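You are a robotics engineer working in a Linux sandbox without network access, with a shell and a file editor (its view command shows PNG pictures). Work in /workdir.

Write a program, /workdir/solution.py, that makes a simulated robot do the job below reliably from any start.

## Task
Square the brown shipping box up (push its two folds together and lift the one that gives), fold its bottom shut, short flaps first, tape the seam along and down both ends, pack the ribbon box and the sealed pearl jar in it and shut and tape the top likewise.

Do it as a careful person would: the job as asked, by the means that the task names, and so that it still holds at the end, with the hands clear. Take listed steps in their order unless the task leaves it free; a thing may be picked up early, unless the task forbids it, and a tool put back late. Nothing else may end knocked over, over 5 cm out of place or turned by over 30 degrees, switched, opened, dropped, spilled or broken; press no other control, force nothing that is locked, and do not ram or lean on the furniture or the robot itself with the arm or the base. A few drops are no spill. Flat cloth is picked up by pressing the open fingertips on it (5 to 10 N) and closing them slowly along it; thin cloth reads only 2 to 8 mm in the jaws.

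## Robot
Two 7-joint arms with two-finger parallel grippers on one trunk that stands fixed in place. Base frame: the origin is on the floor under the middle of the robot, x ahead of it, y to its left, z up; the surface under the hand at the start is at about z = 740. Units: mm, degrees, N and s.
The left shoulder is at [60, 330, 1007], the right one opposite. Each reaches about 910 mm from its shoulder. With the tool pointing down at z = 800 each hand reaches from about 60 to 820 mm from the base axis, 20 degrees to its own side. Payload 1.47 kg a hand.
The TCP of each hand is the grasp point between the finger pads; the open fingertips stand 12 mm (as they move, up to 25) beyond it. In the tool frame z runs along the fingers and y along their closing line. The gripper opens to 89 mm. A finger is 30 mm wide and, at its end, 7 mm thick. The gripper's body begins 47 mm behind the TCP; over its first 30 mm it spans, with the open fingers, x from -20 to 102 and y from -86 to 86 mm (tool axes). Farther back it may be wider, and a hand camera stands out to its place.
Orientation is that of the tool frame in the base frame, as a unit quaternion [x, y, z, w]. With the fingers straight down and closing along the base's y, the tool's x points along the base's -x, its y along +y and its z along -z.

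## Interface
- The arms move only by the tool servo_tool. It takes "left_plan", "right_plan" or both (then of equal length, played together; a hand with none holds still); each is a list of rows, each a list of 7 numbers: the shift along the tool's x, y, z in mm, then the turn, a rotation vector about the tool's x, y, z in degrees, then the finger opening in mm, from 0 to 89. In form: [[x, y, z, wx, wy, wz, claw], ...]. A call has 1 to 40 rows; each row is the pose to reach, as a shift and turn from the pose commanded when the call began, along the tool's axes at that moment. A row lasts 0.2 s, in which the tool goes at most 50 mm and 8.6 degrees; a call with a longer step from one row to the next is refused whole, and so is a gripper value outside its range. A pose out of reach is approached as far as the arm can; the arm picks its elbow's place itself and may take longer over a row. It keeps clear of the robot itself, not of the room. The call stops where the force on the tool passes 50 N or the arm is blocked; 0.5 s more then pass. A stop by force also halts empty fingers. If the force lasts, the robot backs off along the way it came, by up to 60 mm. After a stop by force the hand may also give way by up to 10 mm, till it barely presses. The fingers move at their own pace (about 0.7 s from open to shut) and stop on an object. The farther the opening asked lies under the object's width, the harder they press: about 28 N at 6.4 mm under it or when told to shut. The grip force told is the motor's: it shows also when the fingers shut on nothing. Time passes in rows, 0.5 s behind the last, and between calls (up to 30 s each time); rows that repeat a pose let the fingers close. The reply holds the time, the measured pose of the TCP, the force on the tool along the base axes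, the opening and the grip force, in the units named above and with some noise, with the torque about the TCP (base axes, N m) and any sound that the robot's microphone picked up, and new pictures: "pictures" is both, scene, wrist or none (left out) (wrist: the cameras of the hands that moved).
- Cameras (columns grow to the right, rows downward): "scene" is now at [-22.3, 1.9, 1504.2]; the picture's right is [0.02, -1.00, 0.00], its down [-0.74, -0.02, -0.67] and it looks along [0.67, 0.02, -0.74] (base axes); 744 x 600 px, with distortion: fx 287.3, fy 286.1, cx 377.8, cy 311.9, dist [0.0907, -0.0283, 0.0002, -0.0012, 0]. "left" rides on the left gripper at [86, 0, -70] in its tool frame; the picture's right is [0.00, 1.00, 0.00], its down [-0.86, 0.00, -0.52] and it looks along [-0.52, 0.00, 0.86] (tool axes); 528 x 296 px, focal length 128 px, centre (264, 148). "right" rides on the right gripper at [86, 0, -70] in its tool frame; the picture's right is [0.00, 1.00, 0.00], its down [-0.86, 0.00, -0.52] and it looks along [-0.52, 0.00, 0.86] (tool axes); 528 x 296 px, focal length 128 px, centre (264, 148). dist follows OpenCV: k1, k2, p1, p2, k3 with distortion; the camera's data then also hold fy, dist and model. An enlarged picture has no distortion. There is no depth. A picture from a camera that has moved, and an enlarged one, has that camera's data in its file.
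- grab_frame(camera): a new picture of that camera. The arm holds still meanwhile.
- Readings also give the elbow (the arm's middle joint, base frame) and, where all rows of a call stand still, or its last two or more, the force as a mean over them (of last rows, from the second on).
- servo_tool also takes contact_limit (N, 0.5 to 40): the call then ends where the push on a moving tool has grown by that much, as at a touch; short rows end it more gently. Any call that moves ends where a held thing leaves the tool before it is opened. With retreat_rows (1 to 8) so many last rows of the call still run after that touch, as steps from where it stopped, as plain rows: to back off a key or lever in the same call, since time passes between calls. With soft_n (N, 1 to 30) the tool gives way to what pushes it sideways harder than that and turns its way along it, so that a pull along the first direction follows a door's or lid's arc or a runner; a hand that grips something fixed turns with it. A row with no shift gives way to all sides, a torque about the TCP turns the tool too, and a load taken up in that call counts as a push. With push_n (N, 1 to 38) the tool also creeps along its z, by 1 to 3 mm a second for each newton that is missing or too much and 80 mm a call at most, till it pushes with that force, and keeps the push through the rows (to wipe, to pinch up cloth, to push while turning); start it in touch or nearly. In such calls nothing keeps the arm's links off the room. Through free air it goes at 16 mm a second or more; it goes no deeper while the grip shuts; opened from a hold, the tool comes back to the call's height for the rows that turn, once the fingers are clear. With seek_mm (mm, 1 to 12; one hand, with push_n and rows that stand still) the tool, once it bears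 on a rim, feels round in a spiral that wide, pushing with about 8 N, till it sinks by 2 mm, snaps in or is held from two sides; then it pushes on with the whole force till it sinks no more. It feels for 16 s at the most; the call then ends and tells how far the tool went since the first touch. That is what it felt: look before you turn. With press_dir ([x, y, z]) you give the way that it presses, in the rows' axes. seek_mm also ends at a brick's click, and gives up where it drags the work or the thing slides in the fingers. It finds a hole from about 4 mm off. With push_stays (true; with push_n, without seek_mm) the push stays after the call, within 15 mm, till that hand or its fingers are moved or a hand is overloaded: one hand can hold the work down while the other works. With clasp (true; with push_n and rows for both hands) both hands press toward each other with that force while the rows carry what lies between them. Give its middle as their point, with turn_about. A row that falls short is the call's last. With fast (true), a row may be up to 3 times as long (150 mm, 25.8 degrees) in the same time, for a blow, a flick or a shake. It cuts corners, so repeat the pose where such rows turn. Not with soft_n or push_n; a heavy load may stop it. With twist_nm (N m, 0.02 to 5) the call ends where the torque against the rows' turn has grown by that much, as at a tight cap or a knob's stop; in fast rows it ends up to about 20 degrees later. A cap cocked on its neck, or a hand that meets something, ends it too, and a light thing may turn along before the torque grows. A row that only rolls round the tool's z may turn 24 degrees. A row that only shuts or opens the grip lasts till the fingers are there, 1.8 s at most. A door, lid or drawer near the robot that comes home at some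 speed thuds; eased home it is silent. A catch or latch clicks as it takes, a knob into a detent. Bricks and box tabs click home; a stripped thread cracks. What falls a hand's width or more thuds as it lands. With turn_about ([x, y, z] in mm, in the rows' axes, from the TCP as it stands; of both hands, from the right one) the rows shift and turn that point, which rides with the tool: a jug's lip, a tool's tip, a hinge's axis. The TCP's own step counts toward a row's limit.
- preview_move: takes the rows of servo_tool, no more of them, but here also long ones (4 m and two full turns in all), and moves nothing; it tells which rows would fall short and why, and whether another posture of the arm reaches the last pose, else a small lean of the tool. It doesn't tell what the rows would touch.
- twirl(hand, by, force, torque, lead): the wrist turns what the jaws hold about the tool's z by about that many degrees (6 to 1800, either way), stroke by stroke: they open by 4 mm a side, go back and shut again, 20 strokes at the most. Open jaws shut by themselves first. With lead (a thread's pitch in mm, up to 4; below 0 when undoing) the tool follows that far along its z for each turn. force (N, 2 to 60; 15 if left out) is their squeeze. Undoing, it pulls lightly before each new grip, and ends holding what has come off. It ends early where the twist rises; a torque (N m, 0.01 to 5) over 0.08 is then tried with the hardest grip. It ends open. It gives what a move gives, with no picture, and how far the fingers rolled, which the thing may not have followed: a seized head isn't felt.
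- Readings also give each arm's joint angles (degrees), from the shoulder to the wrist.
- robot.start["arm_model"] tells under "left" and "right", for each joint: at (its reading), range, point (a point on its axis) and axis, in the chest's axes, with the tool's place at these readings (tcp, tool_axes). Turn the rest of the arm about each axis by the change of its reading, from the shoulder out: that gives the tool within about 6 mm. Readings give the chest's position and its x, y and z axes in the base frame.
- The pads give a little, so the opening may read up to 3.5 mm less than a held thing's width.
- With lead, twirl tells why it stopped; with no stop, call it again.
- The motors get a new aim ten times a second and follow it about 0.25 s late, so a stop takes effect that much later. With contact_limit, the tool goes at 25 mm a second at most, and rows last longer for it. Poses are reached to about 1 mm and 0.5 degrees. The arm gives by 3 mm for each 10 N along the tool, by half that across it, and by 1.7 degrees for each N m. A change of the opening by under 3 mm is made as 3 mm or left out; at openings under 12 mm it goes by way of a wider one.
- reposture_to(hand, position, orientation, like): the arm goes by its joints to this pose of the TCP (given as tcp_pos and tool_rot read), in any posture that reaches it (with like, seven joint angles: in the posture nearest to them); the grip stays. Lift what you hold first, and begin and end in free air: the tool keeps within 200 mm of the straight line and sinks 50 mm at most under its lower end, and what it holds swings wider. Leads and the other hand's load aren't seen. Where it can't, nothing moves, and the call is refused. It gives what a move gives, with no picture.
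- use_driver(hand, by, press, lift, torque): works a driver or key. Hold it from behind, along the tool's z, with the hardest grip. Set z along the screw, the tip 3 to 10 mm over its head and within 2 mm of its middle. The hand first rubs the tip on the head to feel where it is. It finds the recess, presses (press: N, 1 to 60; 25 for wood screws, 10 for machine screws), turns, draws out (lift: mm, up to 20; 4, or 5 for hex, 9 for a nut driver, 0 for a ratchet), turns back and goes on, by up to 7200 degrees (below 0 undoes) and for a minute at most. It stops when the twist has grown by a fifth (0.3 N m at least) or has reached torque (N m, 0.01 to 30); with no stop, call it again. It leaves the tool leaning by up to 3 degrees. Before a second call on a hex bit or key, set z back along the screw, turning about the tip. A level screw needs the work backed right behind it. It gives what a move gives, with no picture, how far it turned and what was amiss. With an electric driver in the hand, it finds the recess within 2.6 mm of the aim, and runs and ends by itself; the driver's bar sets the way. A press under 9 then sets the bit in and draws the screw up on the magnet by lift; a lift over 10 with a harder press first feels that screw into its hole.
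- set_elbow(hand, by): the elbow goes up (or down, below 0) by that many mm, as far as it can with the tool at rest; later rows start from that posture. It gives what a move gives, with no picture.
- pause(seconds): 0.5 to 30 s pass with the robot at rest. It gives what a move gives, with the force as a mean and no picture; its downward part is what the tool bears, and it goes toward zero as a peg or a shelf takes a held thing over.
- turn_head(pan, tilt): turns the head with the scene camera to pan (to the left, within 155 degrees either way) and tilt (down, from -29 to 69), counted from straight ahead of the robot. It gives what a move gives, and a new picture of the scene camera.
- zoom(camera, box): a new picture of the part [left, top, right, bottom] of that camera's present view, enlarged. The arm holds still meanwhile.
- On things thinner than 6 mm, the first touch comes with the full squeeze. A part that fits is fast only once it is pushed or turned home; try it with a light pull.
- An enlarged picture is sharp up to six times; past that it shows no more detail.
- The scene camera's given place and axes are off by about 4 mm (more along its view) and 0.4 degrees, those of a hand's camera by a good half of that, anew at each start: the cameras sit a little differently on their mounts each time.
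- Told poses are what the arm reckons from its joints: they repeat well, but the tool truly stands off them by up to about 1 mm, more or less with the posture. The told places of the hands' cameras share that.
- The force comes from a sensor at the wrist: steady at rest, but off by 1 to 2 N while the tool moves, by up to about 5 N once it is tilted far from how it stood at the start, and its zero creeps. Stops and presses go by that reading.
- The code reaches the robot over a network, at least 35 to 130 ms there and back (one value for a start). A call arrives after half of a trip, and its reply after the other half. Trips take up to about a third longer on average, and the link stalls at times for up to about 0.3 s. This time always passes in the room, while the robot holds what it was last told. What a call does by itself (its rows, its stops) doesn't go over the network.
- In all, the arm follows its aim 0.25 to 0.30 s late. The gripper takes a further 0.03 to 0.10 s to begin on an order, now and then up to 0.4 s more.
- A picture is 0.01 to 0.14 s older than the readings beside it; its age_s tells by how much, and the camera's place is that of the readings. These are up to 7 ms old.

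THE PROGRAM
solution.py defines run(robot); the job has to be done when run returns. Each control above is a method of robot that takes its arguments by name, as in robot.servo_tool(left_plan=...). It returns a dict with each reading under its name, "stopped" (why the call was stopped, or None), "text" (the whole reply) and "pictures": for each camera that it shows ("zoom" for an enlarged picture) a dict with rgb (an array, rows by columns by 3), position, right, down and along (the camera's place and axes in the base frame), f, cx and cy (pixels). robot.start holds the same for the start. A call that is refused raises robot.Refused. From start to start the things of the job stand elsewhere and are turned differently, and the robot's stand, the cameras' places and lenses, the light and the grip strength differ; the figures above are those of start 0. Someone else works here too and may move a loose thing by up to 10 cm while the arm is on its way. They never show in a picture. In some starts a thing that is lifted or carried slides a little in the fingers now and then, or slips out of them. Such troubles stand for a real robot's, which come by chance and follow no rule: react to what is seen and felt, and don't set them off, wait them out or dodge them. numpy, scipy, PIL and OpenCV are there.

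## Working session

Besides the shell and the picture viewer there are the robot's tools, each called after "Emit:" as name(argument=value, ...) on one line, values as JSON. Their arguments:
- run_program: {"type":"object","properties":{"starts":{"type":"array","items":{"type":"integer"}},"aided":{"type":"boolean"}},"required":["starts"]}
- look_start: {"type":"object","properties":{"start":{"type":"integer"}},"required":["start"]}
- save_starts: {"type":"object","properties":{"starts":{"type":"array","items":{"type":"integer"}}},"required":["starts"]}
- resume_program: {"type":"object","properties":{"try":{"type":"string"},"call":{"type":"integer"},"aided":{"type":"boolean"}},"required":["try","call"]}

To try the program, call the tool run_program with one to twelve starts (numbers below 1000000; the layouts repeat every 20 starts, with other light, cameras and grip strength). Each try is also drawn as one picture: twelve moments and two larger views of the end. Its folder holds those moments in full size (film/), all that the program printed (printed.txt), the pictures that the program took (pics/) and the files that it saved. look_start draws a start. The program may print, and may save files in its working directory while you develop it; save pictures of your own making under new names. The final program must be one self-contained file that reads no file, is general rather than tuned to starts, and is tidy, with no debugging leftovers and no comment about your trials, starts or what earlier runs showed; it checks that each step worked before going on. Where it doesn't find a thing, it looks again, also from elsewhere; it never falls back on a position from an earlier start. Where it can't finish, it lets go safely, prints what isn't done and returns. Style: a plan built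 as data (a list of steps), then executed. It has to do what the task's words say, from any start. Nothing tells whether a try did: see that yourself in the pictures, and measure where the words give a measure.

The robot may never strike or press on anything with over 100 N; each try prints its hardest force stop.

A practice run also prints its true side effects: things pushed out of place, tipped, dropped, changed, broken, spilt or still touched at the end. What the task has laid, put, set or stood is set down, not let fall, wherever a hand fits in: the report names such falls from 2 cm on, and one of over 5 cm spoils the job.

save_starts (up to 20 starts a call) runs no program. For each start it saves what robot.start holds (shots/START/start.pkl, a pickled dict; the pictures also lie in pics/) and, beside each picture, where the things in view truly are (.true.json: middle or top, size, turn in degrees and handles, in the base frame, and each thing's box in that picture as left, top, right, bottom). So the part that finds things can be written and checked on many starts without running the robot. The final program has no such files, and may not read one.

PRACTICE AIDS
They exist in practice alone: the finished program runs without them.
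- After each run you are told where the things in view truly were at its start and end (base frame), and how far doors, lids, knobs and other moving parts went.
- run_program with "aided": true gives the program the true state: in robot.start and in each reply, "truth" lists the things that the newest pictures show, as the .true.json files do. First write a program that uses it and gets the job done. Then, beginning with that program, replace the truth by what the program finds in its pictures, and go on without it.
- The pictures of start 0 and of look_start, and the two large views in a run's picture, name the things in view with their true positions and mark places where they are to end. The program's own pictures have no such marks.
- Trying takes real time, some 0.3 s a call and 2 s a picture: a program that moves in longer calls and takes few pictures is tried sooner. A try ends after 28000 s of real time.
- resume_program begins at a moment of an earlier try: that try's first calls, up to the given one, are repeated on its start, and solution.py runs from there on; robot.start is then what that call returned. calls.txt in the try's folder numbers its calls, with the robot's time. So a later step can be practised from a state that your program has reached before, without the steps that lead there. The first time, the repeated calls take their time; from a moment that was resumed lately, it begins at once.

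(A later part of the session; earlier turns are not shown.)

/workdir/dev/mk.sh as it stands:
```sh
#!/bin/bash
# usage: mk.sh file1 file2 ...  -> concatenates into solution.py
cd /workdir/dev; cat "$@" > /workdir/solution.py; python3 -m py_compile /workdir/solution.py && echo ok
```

```bash
cd /workdir && ls && ls src dev && wc -l src/*.py && cat src/geo.py src/rig.py
```

```text
__pycache__
dev
pics
runs
shots
solution.py
src
start0
tools_ls.py
dev:
base.py
box.py
e1.py
e10.py
e11.py
e12.py
e13.py
e14.py
e15.py
e16.py
e17.py
e18.py
e2.py
e3.py
e4.py
e5.py
e6.py
e7.py
e8.py
e9.py
fitik.py
gun.py
kin.py
mk.sh
mock.py
mont.py
off.py
show.sh
steps.py
t1.py
t2.py
t3.py
viz.py

src:
acts.py
devx.py
geo.py
mk.sh
rig.py
tail.py
x1.py
x2.py
x3.py
  284 src/acts.py
   99 src/devx.py
   83 src/geo.py
   96 src/rig.py
    8 src/tail.py
    8 src/x1.py
   23 src/x2.py
   25 src/x3.py
  626 total
import cv2
import numpy as np
from scipy.spatial.transform import Rotation as Rot

X, Y, UP = np.eye(3)
SIDES = {"left": 1, "right": -1}


class Failed(Exception):
    """A step did not work."""


# ---------------------------------------------------------------- geometry

def vec(*values):
    return np.array(values, float)


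def unit(v):
    return v / np.linalg.norm(v)


def cs(deg):
    return np.cos(np.radians(deg)), np.sin(np.radians(deg))


def turn(axis, deg):
    return Rot.from_rotvec(axis * np.radians(deg)).as_matrix()


def pose(p=(0, 0, 0), R=np.eye(3)):
    T = np.eye(4)
    T[:3, :3], T[:3, 3] = R, p
    return T


def spot(x, y, z, yaw):
    return pose((x, y, z), turn(UP, yaw))


def yaw_of(T):
    return np.degrees(np.arctan2(T[1, 0], T[0, 0]))


def carry(T, points):
    return np.asarray(points, float) @ T[:3, :3].T + T[:3, 3]


def shifted(T, d):
    return pose(T[:3, 3] + d, T[:3, :3])


def blend(A, B, k):
    w = Rot.from_matrix(A[:3, :3].T @ B[:3, :3]).as_rotvec()
    return pose(A[:3, 3] + k * (B[:3, 3] - A[:3, 3]), A[:3, :3] @ Rot.from_rotvec(k * w).as_matrix())


def gap(A, B):
    """Distance and angle between two poses."""
    return np.linalg.norm(A[:3, 3] - B[:3, 3]), np.degrees(Rot.from_matrix(A[:3, :3].T @ B[:3, :3]).magnitude())


def aim(z, camera):
    """Tool axes with the fingers along z and the camera's side toward `camera`."""
    z = unit(z)
    y = unit(np.cross(z, camera))
    return np.column_stack([np.cross(y, z), y, z])


def leaning(toward, deg, camera):
    """Tool axes with the fingers pointing down and `deg` toward a level direction."""
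    c, s = cs(deg)
    return aim(toward * s - UP * c, camera)


def placed(R, local, point):
    """The pose with axes R whose own point `local` lies at `point`."""
    return pose(point - R @ local, R)


def within(T, poses):
    """Both hands' poses, given in the frame T, in the base frame."""
    return {side: T @ P for side, P in poses.items()}


# ---------------------------------------------------------------- the arms

TIP = vec(15, 6, 24.4)          # corner of the shut fingers, in the tool frame
PARK = {"left": pose((380, 400, 1130), aim(-UP, X)), "right": pose((380, -330, 1130), aim(-UP, X))}
PARK_JOINTS = {"left": [-3, -27, -7, 117, -4, 90, -9], "right": [0, -28, 0, 118, 0, 90, 0]}


class Rig:
    """Moves the two hands through poses given in the base frame."""

    def __init__(self, robot):
        self.robot = robot
        self.reply = robot.start
        self.aimed = {side: self.at(side) for side in SIDES}
        self.claw = {side: 89.0 for side in SIDES}
        self.heard = ""

    def at(self, side):
        return pose(self.reply[side + "_tcp_pos"], Rot.from_quat(self.reply[side + "_tool_rot"]).as_matrix())

    def force(self, side):
        return vec(*self.reply[side + "_ft_force"])

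    def width(self, side):
        return self.reply[side + "_gripper_width"]

    def call(self, name, **arguments):
        reply = getattr(self.robot, name)(**arguments)
        if "left_tcp_pos" in reply:
            self.reply = reply
        self.heard += "".join(line for line in reply["text"].splitlines() if line.startswith("heard"))
        return reply

    def play(self, way, mm, deg, hold, claw=None, **options):
        """Play a way (a list of {side: pose}) in even rows. Gives why it stopped, or None."""
        way = [way] if isinstance(way, dict) else way
        self.claw.update(claw or {})
        last = {side: self.aimed[side] for side in SIDES if side in (claw or {}) or any(side in w for w in way)}
        rows = []
        for poses in way:
            ahead = {**last, **poses}
            count = max(1, *(int(np.ceil(max(np.divide(gap(last[s], ahead[s]), (mm, deg))))) for s in last))
            rows += [{s: blend(last[s], ahead[s], (k + 1) / count) for s in last} for k in range(count)]
            last = ahead
        rows += [last] * hold
        for first in range(0, len(rows), 40):
            part, plans = rows[first:first + 40], {}
            for side in last:
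                steps = [np.linalg.inv(self.aimed[side]) @ row[side] for row in part]
                plans[side + "_plan"] = [[*S[:3, 3].tolist(), *Rot.from_matrix(S[:3, :3]).as_rotvec(degrees=True).tolist(),
                                          float(self.claw[side])] for S in steps]
            stopped = self.call("servo_tool", **plans, **options)["stopped"]
            self.aimed.update({side: self.at(side) for side in SIDES} if stopped else part[-1])
            if stopped:
                return stopped
        return None

    def work(self, way, mm=8.0, deg=5.0, hold=2, claw=None):
        """Move in touch with something: the arms' give stays in the aim."""
        stopped = self.play(way, mm, deg, hold, claw)
        if stopped:
            raise Failed(stopped)

    def go(self, way, mm=30.0, deg=7.0, hold=1, claw=None):
        """Move through free air."""
        self.work(way, mm, deg, hold, claw)
        for side in {side for poses in ([way] if isinstance(way, dict) else way) for side in poses}:
            if np.any(np.greater(gap(self.aimed[side], self.at(side)), (20, 6))):
                self.aimed[side] = self.at(side)
                raise Failed(f"the {side} hand fell short of its place")
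            self.aimed[side] = self.at(side)

    def feel(self, way, force=2.0, mm=2.0):
        """Move slowly until something is touched; tells whether it was."""
        return bool(self.play(way, mm, 2.0, 0, contact_limit=force))

    def grip(self, side, opening):
        self.work({}, hold=3, claw={side: opening})

    def offset(self, **shifts):
        return {side: shifted(self.aimed[side], d) for side, d in shifts.items()}

    def park(self, *sides):
        """Raise the hands, take them out of the camera's view and give the arms their usual posture."""
        sides = sides or tuple(SIDES)
        self.go([{s: shifted(self.aimed[s], UP * max(0, 1090 - self.aimed[s][2, 3])) for s in sides}, {s: PARK[s] for s in sides}])
        for side in sides:
            if np.abs(vec(*self.reply[side + "_joint angles"]) - PARK_JOINTS[side]).max() > 20:
                self.reposture(side)

    def reposture(self, side):
        self.call("reposture_to", hand=side, position=PARK[side][:3, 3].tolist(),
                  orientation=Rot.from_matrix(PARK[side][:3, :3]).as_quat().tolist(), like=PARK_JOINTS[side])
        self.aimed[side] = self.at(side)
```

```bash
cd /workdir && cat src/acts.py
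```

```text
# ---------------------------------------------------------------- handling the box
# A box frame lies on the table under the box's middle, x ahead and y to the left. Standing, x runs along the seam.

LONG, SHORT, FLAP, CARD = 204.0, 144.0, 70.0, 3.5
LYING, INVERTED, UPRIGHT = 104.0, 131.0, 64.0       # height of the walls' middle in each stance
RIM = 64.0                                          # from the walls' middle to the shut flaps' face


def drag(rig, start, stops):
    """Press the flat box with both hands and slide it through the given places."""
    def hands(F, height):
        return {side: placed(leaning(-sign * F[:3, 1], 10, F[:3, 0]), (0, 0, TIP[2]), carry(F, (0, sign * 90, height)))
                for side, sign in SIDES.items()}

    rig.go([hands(start, 150), hands(start, 25)], claw={"left": 0, "right": 0})
    heights = {}
    for side in SIDES:
        if not rig.feel({side: hands(start, 0)[side]}, 3.0):
            raise Failed("the flat box was not felt")
        heights[side] = carry(rig.at(side), (0, 0, TIP[2]))[2] - start[2, 3] - 1.0
    rig.work([{side: hands(F, heights[side])[side] for side in SIDES} for F in [start, *stops]], 8, 3)
    rig.go(hands(stops[-1], 120))


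def square(rig, F, line):
    """Push the flat box's folds together, lift the right one, bend the tube past square and lay it on a short wall."""
    def finger(side, tilt, y, z):
        sign = SIDES[side]
        return F @ placed(leaning(-sign * Y, tilt, X), (0, sign * TIP[1], TIP[2]), vec(line, y, z))

    def folds(left, right, low, lift):
        return {"left": finger("left", 15, 170 - left, low["left"]), "right": finger("right", 30, right - 170, low["right"] + lift)}

    def corners(angle, rise, tilts):
        (c, s), (c2, s2) = cs(rise), cs(angle - rise)
        return {"left": finger("left", tilts[0], 200 * c - 30, 200 * s + 3.5),
                "right": finger("right", tilts[1], -140 * c2 - 30, 140 * s2 + 4)}

    def level(angle):
        c, s = cs(angle)
        return np.degrees(np.arctan2(140 * s, 200 + 140 * c))

    def pinched(angle):
        return corners(angle, level(angle) * min(1, (angle - 30) / 40), vec(15, 30) + vec(40, 25) * np.clip((angle - 40) / 60, 0, 1))

    rig.go([folds(-15, -15, dict.fromkeys(SIDES, height), 0) for height in (140, 15)], claw={"left": 0, "right": 0})
    low = {}
    for side in SIDES:
        if not rig.feel({side: folds(-15, -15, dict.fromkeys(SIDES, -8), 0)[side]}, 2.5, 1.0):
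            raise Failed("the table was not felt beside the fold")
        low[side] = carry(rig.at(side), (0, SIDES[side] * TIP[1], TIP[2]))[2] - F[2, 3] + {"left": 0.3, "right": 3.0}[side]
    rig.work([folds(-15, -15, low, 0), folds(3, 3, low, 1)], 2)
    rig.work([folds(4, 7, low, 20), folds(10, 19, low, 28)], 2)
    rig.work([corners(35, 2, (15, 30))] + [pinched(angle) for angle in range(40, 139, 7)], 10, 7)
    rig.work([pinched(angle) for angle in (128, 120, 112)]
             + [corners(112 - 12 * k, level(112) + (92 - level(112)) * k, (55 - 10 * k, 55 - 8 * k)) for k in np.linspace(0, 1, 8)], 10, 7)
    across = F[:3, 1]
    rig.work(rig.offset(left=45 * across + 10 * UP, right=-30 * across), 5)
    rig.go(rig.offset(left=40 * UP, right=-20 * across + 130 * UP))
    return F @ pose((0, -100, 0))


def roll(rig, start, height, goal, new_height, way, hold_at):
    """Clasp the long walls and turn the box a quarter, close over the table; with way = 1 its upper side goes ahead."""
    wrists = unit(UP - way * X)

    def clasp(half):
        axes = {side: aim(-sign * Y * cs(30)[0] - wrists * cs(30)[1], X + way * UP) for side, sign in SIDES.items()}
        return {side: placed(R, (0, np.sign(R[:, 1] @ wrists) * TIP[1], TIP[2]), hold_at + SIDES[side] * half * Y) for side, R in axes.items()}

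    def body(k, clear):
        c, s = cs(90 * k)
        return blend(start, goal, k) @ pose((0, 0, height * c + new_height * s + clear), turn(Y, 90 * way * k))

    rig.go([within(body(0, 120), clasp(125)), within(body(0, 0), clasp(115))], claw={"left": 0, "right": 0})
    free = rig.force("left") - rig.force("right")
    rig.work(within(body(0, 0), clasp(80)), 6)
    for half in (75, 72, 69, 66, 63):
        rig.work(within(body(0, 0), clasp(half)), 2)
        if (rig.force("left") - rig.force("right") - free) @ start[:3, 1] > 2 * 4.0:
            break
    else:
        raise Failed("the box was not felt between the hands")
    rig.work([within(body(k, 14), clasp(half)) for k in np.linspace(0, 1, 13)] + [within(body(1, 9), clasp(half))], 14, 5)
    rig.feel(within(body(1, -12), clasp(half)), 2.5, 1.5)
    across = goal[:3, 1]
    rig.work(rig.offset(left=30 * across, right=-30 * across), 5)
    rig.go(rig.offset(left=30 * across + 80 * UP, right=-30 * across + 80 * UP))


def on_flap(R, hinge, inward, angle, radius, face):
    """Shut fingers with axes R against a flap's outer (face = 1) or inner (-1) face; at 90 degrees the flap is shut."""
    c, s = cs(angle)
    along, normal = inward * s + UP * c, face * (UP * s - inward * c)
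    corners = np.array([TIP * (i, j, 1) for i in (-1, 1) for j in (-1, 1)]) @ R.T
    leading = corners[np.argsort(-face * corners @ inward)[:2]].mean(0)
    return pose(hinge + radius * along + normal * (CARD / 2 + leading @ normal - (corners @ normal).min()) - leading, R)


def fold_short(rig, B, top, bend):
    """Fold both short flaps in, `bend` degrees, so that they spring back to about level."""
    def hands(angle):
        tilt, radius = np.interp(angle, (100, 160), (16, 3)), np.interp(angle, (0, 75, 165), (48, 38, 44))
        return {side: B @ on_flap(leaning(-sign * X, tilt, sign * X), vec(sign * LONG / 2, 0, top - 6), -sign * X, angle, radius, 1)
                for side, sign in SIDES.items()}

    between = {"right": pose((400, B[1, 3] - 220, 1110), aim(-UP, Y))}
    rig.go([between, {side: shifted(T, 70 * UP) for side, T in hands(-20).items()}], claw={"left": 0, "right": 0})
    rig.work([hands(angle) for angle in np.linspace(-20, bend, 19)], hold=4)
    rig.work([hands(angle) for angle in np.linspace(bend, 55, 10)])
    rig.go(rig.offset(left=100 * UP, right=100 * UP))
    rig.go(between)


def fold_long(rig, B, top, first):
    """Crease both long flaps shut, taking them from `first` degrees; they spring half open again."""
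    def hands(angle):
        tilt = max(40, 5 - angle)
        return {side: B @ on_flap(leaning(-sign * Y, tilt, X), vec(0, sign * SHORT / 2, top - 2), -sign * Y, angle, 50, 1)
                for side, sign in SIDES.items()}

    wide = {side: shifted(T, SIDES[side] * 30 * B[:3, 1]) for side, T in hands(first).items()}
    rig.go([{side: shifted(T, 90 * UP) for side, T in wide.items()}, wide], claw={"left": 0, "right": 0})
    rig.work([hands(angle) for angle in np.linspace(first, 96, 14)], hold=4)
    rig.work([hands(angle) for angle in np.linspace(96, 25, 8)], 10)
    rig.go(rig.offset(left=60 * UP, right=60 * UP))


def flare_long(rig, B, top, bend=-118):
    """Bend both long flaps outward, so that a hand fits into the box."""
    def hands(angle):
        return {side: B @ on_flap(leaning(-sign * Y, 12, X), vec(0, sign * SHORT / 2, top - 2), -sign * Y, angle, 52, -1)
                for side, sign in SIDES.items()}

    rig.go([{side: shifted(T, height * UP) for side, T in hands(14).items()} for height in (90, 40)], claw={"left": 0, "right": 0})
    rig.work([hands(angle) for angle in np.linspace(14, bend, 13)], hold=4)
    rig.work([hands(angle) for angle in np.linspace(bend, -40, 8)], 10)
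    rig.go(rig.offset(left=80 * UP, right=80 * UP))


def raise_long(rig, B, top, first):
    """Squeeze the flared long flaps upright by their edges; pushing under them would lift the box."""
    def hands(angle, wide=0, high=0):
        c, s = cs(angle)
        return {side: B @ placed(leaning(-sign * Y, 25, X), (0, sign * 12, 2), vec(0, sign * (SHORT / 2 - FLAP * s + wide), top - 2 + FLAP * c + high))
                for side, sign in SIDES.items()}

    rig.go([hands(first, 25, 110), hands(first, 25, 0)], claw={"left": 0, "right": 0})
    for angle in np.linspace(first, 35, 7):
        rig.work(hands(angle), 5); print(round(angle), np.round(rig.force("left")), np.round(rig.force("right"))); show(rig)
    rig.work(hands(-30, 10, 15), 8)
    rig.go(rig.offset(left=60 * UP, right=60 * UP))


# ---------------------------------------------------------------- packing
# A ware's frame lies on the table under its middle, x along its length.

WARES = {
    "ribbon box": dict(width=48, grip=pose((-13, 0, 54), leaning(X, 5, X)), place=pose((18, -5, 4), turn(UP, 90) @ turn(X, -15)) @ pose((0, -24, 0))),
    "pearl jar": dict(width=53, grip=pose((0, 0, 72), aim(-UP, X)), place=spot(-18, -6, 5, 52)),
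}


def pack(rig, name, W, B):
    ware = WARES[name]
    hand = W @ ware["grip"]
    rig.go({"right": shifted(hand, 130 * UP)}, claw={"right": 80})
    rig.go({"right": hand}, 15)
    rig.grip("right", ware["width"] - 4); print(name, rig.width("right"), rig.reply["right_grasp_force"])
    goal = B @ ware["place"] @ ware["grip"]
    rig.go([{"right": shifted(hand, 230 * UP)}, {"right": shifted(goal, 220 * UP)}], 25, 6); print(rig.force("right"))
    for h in (60, 35, 14):
        rig.go({"right": shifted(goal, h * UP)}, 12); print(h, np.round(rig.force("right"), 1)); show(rig)
    print(rig.feel({"right": shifted(goal, -8 * UP)}, 2.0, 1.0), rig.at("right")[2, 3] - goal[2, 3]); show(rig); zoom(rig, (400, 60, 850), 350)
    rig.grip("right", ware["width"] + 7)
    rig.go(rig.offset(right=200 * UP), 12)


# ---------------------------------------------------------------- handling the tape gun
# The gun's frame: on the roller's axis, x from the handle to the roller, z up as it lies. It tapes toward its -y.

ROLLER, GUN_AXIS = 12.0, 29.0
GUN_GRIP = pose((-184, 30.5, 2), leaning(X, 9, X))
TAIL, START_LEAN = 55.0, 3.0


def gun_raised(G, grip, angle):
    """The hand's pose with the gun raised from its place G on its nose, which slides on the table."""
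    c, s = cs(angle)
    hand = pose((0, 0, G[2, 3] + GUN_AXIS * (c - 1) + 14 * s), G[:3, :3] @ turn(Y, angle)) @ grip
    hand[:2, 3] = (G @ grip)[:2, 3] - G[:2, 0] * angle / 60 * np.clip(G[0, 3] - 600, 0, 100)
    return hand


def gun_taping(B, s, z, lean):
    """The gun with its roller over the seam at s, height z, and its handle leaning ahead."""
    return B @ pose((s, 0, z), turn(Y, lean) @ np.column_stack([-UP, -X, Y]))


def gun_transit(G, B, top, grip):
    """The hand's way from the raised gun's place to the near end of the box."""
    raised, ready = gun_raised(G, grip, 60), gun_taping(B, -LONG / 2 - 36, top - TAIL, START_LEAN) @ grip
    return [{"left": T} for T in (shifted(raised, 30 * UP), shifted(ready, 10 * UP + 140 * B[:3, 1]), ready)]


def press_seam(rig, B, top, s):
    """Hold both long flaps down with the right hand, a finger on either side of the seam."""
    def hand(height):
        return {"right": B @ pose((s, 0, top + 19 + height), aim(-UP, X))}

    rig.go([hand(90), hand(45)], claw={"right": 66})
    free = rig.force("right")[2]
    rig.work(hand(0), 5)
    depth = 0
    while (push := rig.force("right")[2] - free) < 18:
        depth += np.clip((20 - push) / 3, 1, 4)
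        if depth > 26:
            raise Failed("the flaps were not felt under the hand")
        rig.work(hand(-depth), 2)
    print('held', depth, push, rig.at('right')[2, 3] - hand(0)['right'][2, 3]); show(rig)


def tape_seam(rig, B, top, grip):
    """Roll tape up the near wall, along the seam and down the far wall, and cut it there."""
    end, ahead = LONG / 2 + CARD / 2, B[:3, 0]
    shift = np.zeros(2)

    def hand(s, z, lean):
        return {"left": gun_taping(B, s + shift[0], top + z + shift[1], lean) @ grip}

    def say(tag):
        print(tag, np.round(shift, 1), np.round(rig.force("left") - free, 1), np.round(rig.force("right")), rig.heard.count("rip"), "snap" * ("snap" in rig.heard))

    def settle(s, z, lean, normal, force):
        """Press the roller on the card with about that force."""
        direction, give = (ahead * normal[0] + UP * normal[1]), (1.0 if normal[0] else 0.3)
        for _ in range(12):
            excess = (rig.force("left") - free) @ direction - force
            if abs(excess) < 0.15 * force:
                return
            shift[:] += np.multiply(normal, np.clip(excess * give, -3, 3))
            rig.work(hand(s, z, lean), 2)
        raise Failed("the roller does not bear on the box")

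    def let_go():
        rig.work(rig.offset(right=50 * UP), 10, claw={"right": 80})
        rig.go(rig.offset(right=20 * UP - 170 * B[:3, 1]))

    press_seam(rig, B, top, 25)
    free, rig.heard = rig.force("left"), ""
    wall = end + 4
    shift[0] = -14
    rig.work(hand(-wall, -TAIL, START_LEAN))
    settle(-wall, -TAIL, START_LEAN, (-1, 0), 6)
    for z in (-35, -15, -5, 3):
        rig.work(hand(-wall, z, START_LEAN), 4); say(z)
    shift[0] = 0
    rig.work([hand(-end + 2, 8, 0), hand(-end + 5, 9, 0)], 2); say("corner")
    settle(-end + 5, 9, 0, (0, 1), 11); say("corner")
    for s in (-75, -55):
        rig.work(hand(s, 9, 0), 6); say(s)
        settle(s, 9, 0, (0, 1), 12)
    let_go()
    for s, lean, force in ((-10, 5, 11), (35, 15, 10), (70, 32, 8.5), (end - 8, 52, 7)):
        rig.work(hand(s, 9, lean), 5, 3); say(s)
        settle(s, 9, lean, (0, 1), force)
    rig.go(rig.offset(right=-80 * ahead))
    press_seam(rig, B, top, -55); say("held"); held(rig, "top")
    wall = end + 5
    for w in (hand(end + 1, 9, 52), hand(wall, 6, 52), hand(wall, -2, 52)):
        rig.work(w, 2, 3); say("corner")
    settle(wall, -2, 52, (1, 0), 6.5)
    for z in (-20, -38, -62):
        rig.work(hand(wall, z, 52), 4); say(z)
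    for lean in (47, 43, 39):
        rig.work(hand(wall + 2, z, lean), 3, 2); say(lean)
        if "snap" in rig.heard or (rig.force("left") - free) @ ahead > 8:
            break
    rig.work(hand(wall + 28, z, 40), 4, 3); say("away")
    rig.go(hand(wall + 28, 50, 25)); say("up")
    let_go()
    rig.go(hand(40, 60, 5)); say("back")
```

```bash
cd /workdir && cat src/devx.py src/x2.py src/x3.py src/tail.py src/mk.sh
```

```text
def thing(r, name):
    return next((t for t in r["truth"] if t["name"] == name), None)


def show(rig, tag=""):
    r = rig.call("grab_frame", camera="scene")
    T = {t["name"].replace("brown shipping box", "").strip(): t for t in r["truth"] if "shipping" in t["name"]}
    c = None
    def mid(side):
        for k, f in ((side + " wall", "centre"), (side + " bottom flap", "pivot"), (side + " top flap", "pivot")):
            if k in T:
                return np.array(T[k][f], float)
        return np.array(T[""]["centre"], float) if side == "front" and "" in T else None
    L, R, F, K = (mid(s) for s in ("left", "right", "front", "back"))
    if L is not None and R is not None:
        c, u = (L + R) / 2, unit(L - R)
    elif F is not None and K is not None:
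        c = (F + K) / 2; u = vec(*cs(T["inside"]["yaw"]), 0) if "inside" in T else unit(np.cross(UP, F - K))
    if c is not None:
        u = u * np.sign(u[0]); B = spot(c[0], c[1], 740, np.degrees(np.arctan2(u[1], u[0])))
    print(f"[{tag}]", " ".join("".join(w[0] for w in k.split()) + f"={t['now']:.0f}" for k, t in T.items() if "now" in t and abs(t["now"]) > 3 and k not in ("back wall", "right wall")),
          None if c is None else (np.round(c).astype(int).tolist(), round(float(yaw_of(B)), 1)))
    return B, r


def truegun(r):
    t = thing(r, "red tape gun")
    return spot(*t["centre"][:2], 769, t["yaw"]) @ pose((142, -50.5, 0))


COUNT = [0]


def record(r, tag, **more):
    import pickle
    COUNT[0] += 1
    pics = {k: {**c, "rgb": cv2.imencode(".png", np.ascontiguousarray(c["rgb"]))[1]} for k, c in r["pictures"].items()}
    pickle.dump({"pictures": pics, "truth": r.get("truth"), **more}, open(f"obs_{COUNT[0]:03d}_{tag}.pkl", "wb"))


def held(rig, tag):
    """The grip from the truth."""
    r = rig.call("grab_frame", camera="left")
    t = thing(r, "red tape gun")
    record(r, "gun_" + tag, left=rig.at("left"))
    c, h = carry(np.linalg.inv(rig.at("left")), [t["centre"], t["handles"][0]])
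    y = GUN_GRIP[1, :3]
    x = unit((c - h) - y * ((c - h) @ y))
    R = np.column_stack([x, y, np.cross(x, y)])
    grip = np.linalg.inv(placed(R, vec(-188.35, 39.2, 0), (c + h) / 2))
    e = np.linalg.inv(GUN_GRIP @ np.linalg.inv(grip))
    print("  held", tag, "roller off", np.round(e[:3, 3], 1), "turn", np.round(Rot.from_matrix(e[:3, :3]).as_rotvec(degrees=True)[1], 1), "w", rig.width("left"), rig.reply["left_grasp_force"])
    return grip


def ware(r, name, side=(60, -330)):
    t = thing(r, name); c = vec(*t["centre"][:2])
    out = np.degrees(np.arctan2(c[1] - side[1], c[0] - side[0]))
    yaw = out if "jar" in name else out + (t["yaw"] - out + 90) % 180 - 90
    return spot(*c, 740, yaw)


def trueflat(r):
    t = thing(r, "brown shipping box inside")
    u = vec(*cs(t["yaw"]), 0); O = vec(*t["top"][:2], 740) + 55 * np.cross(UP, u)
    return spot(*(O + 70 * u), t["yaw"] + 90)


def zoom(rig, point, span, c=None):
    c = c or rig.call("grab_frame", camera="scene")["pictures"]["scene"]
    d = np.asarray(point, float) - c["position"]; z = d @ c["along"]
    u, v = c["cx"] + c["f"] * (d @ c["right"]) / z, c["cy"] + c["f"] * (d @ c["down"]) / z
    hh = span / 2 * c["f"] / z; hw = hh * 744 / 600
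    return rig.call("zoom", camera="scene", box=[int(u - hw), int(v - hh), int(u + hw), int(v + hh)])


def resumed(robot):
    rig = Rig(robot)
    rig.claw = {s: float(np.clip(rig.width(s), 0, 89)) * (rig.reply[s + "_grasp_force"] < 10) for s in SIDES}
    return rig


def do_tape(rig, G, B, top):
    rig.go([{"left": shifted(G @ GUN_GRIP, 120 * UP)}], claw={"left": 54}); record(rig.call("grab_frame", camera="left"), "gun_hover", left=rig.at("left"))
    rig.go({"left": G @ GUN_GRIP}, 15); rig.grip("left", 0); grip = held(rig, "grip")
    for part in (range(6, 31, 6), range(36, 61, 6)):
        rig.work([{"left": gun_raised(G, grip, a)} for a in part], 12); print(rig.force("left")); held(rig, "raised")
    way = gun_transit(G, B, top, grip)
    rig.go(way[:-1], 20, 6); grip = held(rig, "beside")
    rig.go(gun_transit(G, B, top, grip)[-1:], 20, 6); grip = held(rig, "ready")
    tape_seam(rig, B, top, grip); grip = held(rig, "taped")
    high = gun_raised(G, grip, 60)
    side = shifted(rig.aimed["left"], 150 * Y)
    rig.go([{"left": side}, {"left": shifted(high, 90 * UP)}, {"left": shifted(high, 12 * UP)}], 20, 6)
    print(rig.feel({"left": shifted(high, -10 * UP)}, 1.5), rig.at("left")[2, 3] - high[2, 3])
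    rig.work([{"left": gun_raised(G, grip, a)} for a in range(60, -1, -6)], 10); held(rig, "laid")
    rig.grip("left", 54); rig.go(rig.offset(left=100 * UP)); rig.park()


def ware(r, name, side=(60, -330)):
    t = thing(r, name); c = vec(*t["centre"][:2])
    out = np.degrees(np.arctan2(c[1] - side[1], c[0] - side[0]))
    yaw = out if "jar" in name else out + (t["yaw"] - out + 90) % 180 - 90
    return spot(*c, 740, yaw)


def wares(rig):
    r = rig.call("grab_frame", camera="scene"); r2 = rig.call("grab_frame", camera="right")
    print([(t["name"][:6], t["centre"], t["yaw"], t["tilt"]) for t in r["truth"] + r2["truth"] if "jar" in t["name"] or "ribbon" in t["name"]])


def main(robot):
    rig = resumed(robot)
    B, r = show(rig, "start")
    flare_long(rig, B, 128); rig.park(); B, r = show(rig, "flared")
    pack(rig, "ribbon box", ware(r, "ribbon box"), B); wares(rig); rig.park(); B, r = show(rig, "ribbon")
    pack(rig, "pearl jar", ware(r, "sealed pearl jar"), B); wares(rig); rig.park(); B, r = show(rig, "jar"); zoom(rig, (400, 60, 850), 350)
    fold_short(rig, B, 128, 160); rig.park(); B, r = show(rig, "short"); wares(rig); zoom(rig, (400, 60, 850), 350)
    raise_long(rig, B, 128, -62); rig.park(); B, r = show(rig, "raised")
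    fold_long(rig, B, 128, -25); rig.park(); B, r = show(rig, "long")


def main(robot):
    rig = Rig(robot)
    rig.go({s: shifted(rig.aimed[s], UP * max(0, 1090 - rig.aimed[s][2, 3])) for s in SIDES})
    for s in SIDES:
        rig.reposture(s)
    r = rig.call("turn_head", pan=3, tilt=52); c = r["pictures"]["scene"]; record(r, "scene")
    record(rig.call("zoom", camera="scene", box=[140, 120, 560, 459]), "wide")
    F = trueflat(r)
    record(zoom(rig, F[:3, 3], 460, c), "flat")
    names = [n for n in ("red tape gun", "ribbon box", "sealed pearl jar") if thing(r, n)]
    for n in names:
        record(zoom(rig, thing(r, n)["centre"], 380 if "gun" in n else 300, c), n.split()[-1])
    for k, (x, y, z) in enumerate(((440, 110, 830), (300, 70, 990))):
        P = {s: placed(leaning(-sign * Y, 35, X), (0, 0, TIP[2]), vec(x, 50 + sign * y, z)) for s, sign in SIDES.items()}
        rig.go(P, claw={"left": 0, "right": 0}, hold=3)
        record(zoom(rig, (x, 50, z), 280, c), "tips", left=rig.at("left"), right=rig.at("right"))
    rig.park()
    if "red tape gun" in names:
        rig.go({"left": shifted(truegun(r) @ GUN_GRIP, 130 * UP)}, claw={"left": 54}); record(rig.call("grab_frame", camera="left"), "hovergun")
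    for n, w in (("ribbon box", "ribbon box"), ("sealed pearl jar", "pearl jar")):
        if n in names:
            rig.go({"right": shifted(ware(r, n) @ WARES[w]["grip"], 130 * UP)}, claw={"right": 80}); record(rig.call("grab_frame", camera="right"), "hover" + n.split()[-1])
    print(len(names))


def run(robot):
    try:
        main(robot)
    except Exception as e:
        import traceback
        print("FAILED", repr(e)[:200], [(f.name, f.lineno) for f in traceback.extract_tb(e.__traceback__)][1:])
#!/bin/bash
cd /workdir/src; cat "$@" > /workdir/solution.py; python3 -m py_compile /workdir/solution.py && echo ok
```

```bash
cd /workdir && cat dev/viz.py dev/mont.py dev/show.sh && ls runs/041_start0 runs/041_start0/pics | head -60
```

```text
import json, numpy as np, cv2
from PIL import Image
def load(path):
    c=json.load(open(path.replace('.png','.json')))
    c={k:(np.array(v,float) if isinstance(v,list) else v) for k,v in c.items()}
    c['rgb']=np.array(Image.open(path).convert('RGB'))
    return c
def proj(c,P):
    d=np.asarray(P,float)-c['position']
    z=d@c['along']; x=d@c['right']/z; y=d@c['down']/z
    if 'dist' in c:
        k1,k2,p1,p2,k3=c['dist'][:5]; r=x*x+y*y; g=1+k1*r+k2*r*r+k3*r**3
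        x,y=x*g+2*p1*x*y+p2*(r+2*x*x), y*g+p1*(r+2*y*y)+2*p2*x*y
    return np.stack([c['cx']+c['f']*x, c['cy']+c.get('fy',c['f'])*y],-1)
def ray(c,u,v):
    x=(u-c['cx'])/c['f']; y=(v-c['cy'])/c.get('fy',c['f'])
    return c['along']+x*c['right']+y*c['down']
def hit(c,u,v,z):
    d=ray(c,u,v); return c['position']+d*(z-c['position'][2])/d[2]
def tri(obs):
    A=np.zeros((3,3));b=np.zeros(3)
    for c,u,v in obs:
        d=ray(c,u,v); d/=np.linalg.norm(d); M=np.eye(3)-np.outer(d,d); A+=M; b+=M@c['position']
    return np.linalg.solve(A,b)
def ortho(c,o,ex,ey,xr,yr,s,grid=10):
    X,Y=np.meshgrid(np.arange(xr[0],xr[1],1/s),np.arange(yr[1],yr[0],-1/s))
    uv=proj(c,np.asarray(o,float)+X[...,None]*np.asarray(ex,float)+Y[...,None]*np.asarray(ey,float)).astype(np.float32)
    im=cv2.remap(c['rgb'],uv[...,0],uv[...,1],cv2.INTER_CUBIC)
    if grid:
        ov=im.copy()
        for x in range(int(np.ceil(xr[0]/grid))*grid,int(xr[1]),grid):
            u=int((x-xr[0])*s); cv2.line(ov,(u,0),(u,im.shape[0]),(0,255,255),1)
        for y in range(int(np.ceil(yr[0]/grid))*grid,int(yr[1]),grid):
            v=int((yr[1]-y)*s); cv2.line(ov,(0,v),(im.shape[1],v),(0,255,255),1)
        im=cv2.addWeighted(im,.8,ov,.2,0)
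        for x in range(int(np.ceil(xr[0]/grid/2))*grid*2,int(xr[1]),grid*2): cv2.putText(im,str(x),(int((x-xr[0])*s)-10,10),0,.33,(255,255,0),1)
        for y in range(int(np.ceil(yr[0]/grid/2))*grid*2,int(yr[1]),grid*2): cv2.putText(im,str(y),(0,int((yr[1]-y)*s)+3),0,.33,(255,255,0),1)
    return im
import sys
from PIL import Image, ImageDraw
# usage: mont.py out cols [scale] files...
out,cols=sys.argv[1],int(sys.argv[2]); fs=sys.argv[3:]; sc=1.0
try: sc=float(fs[0]); fs=fs[1:]
except ValueError: pass
ims=[Image.open(f).convert('RGB') for f in fs]
ims=[i.resize((int(i.width*sc),int(i.height*sc)),Image.LANCZOS) for i in ims]
w=max(i.width for i in ims)
rows=[ims[k:k+cols] for k in range(0,len(ims),cols)]
W=Image.new('RGB',(w*cols,sum(max(i.height for i in r) for r in rows)))
y=0;n=0
for r in rows:
    for j,i in enumerate(r):
        ImageDraw.Draw(i).text((3,3),fs[n].split('/')[-1],fill=(255,255,0)); n+=1
        W.paste(i,(j*w,y))
    y+=max(i.height for i in r)
W.save(out)
#!/bin/bash
# compact view of a run's printed output: show.sh NNN [from] [to]
grep -v "stops so far\|hardest press" /workdir/runs/$1_*/printed.txt | sed -e 's/ M=\[[^]]*\]//; s/ gf=[0-9.]*//; s/, /,/g' | cut -c1-170 | sed -n "${2:-1},${3:-999}p"
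runs/041_start0:
calls.txt
film
film.png
obs_001_scene.pkl
obs_002_wide.pkl
obs_003_flat.pkl
obs_004_gun.pkl
obs_005_box.pkl
obs_006_jar.pkl
obs_007_tips.pkl
obs_008_tips.pkl
obs_009_hovergun.pkl
obs_010_hoverbox.pkl
obs_011_hoverjar.pkl
pics
printed.txt
solution.py

runs/041_start0/pics:
000_left.json
000_left.png
000_right.json
000_right.png
000_scene.json
000_scene.png
005_scene.json
005_scene.png
006_zoom.json
006_zoom.png
007_zoom.json
007_zoom.png
008_zoom.json
008_zoom.png
009_zoom.json
009_zoom.png
010_zoom.json
010_zoom.png
012_zoom.json
012_zoom.png
015_zoom.json
015_zoom.png
019_left.json
019_left.png
021_right.json
021_right.png
024_right.json
024_right.png
```

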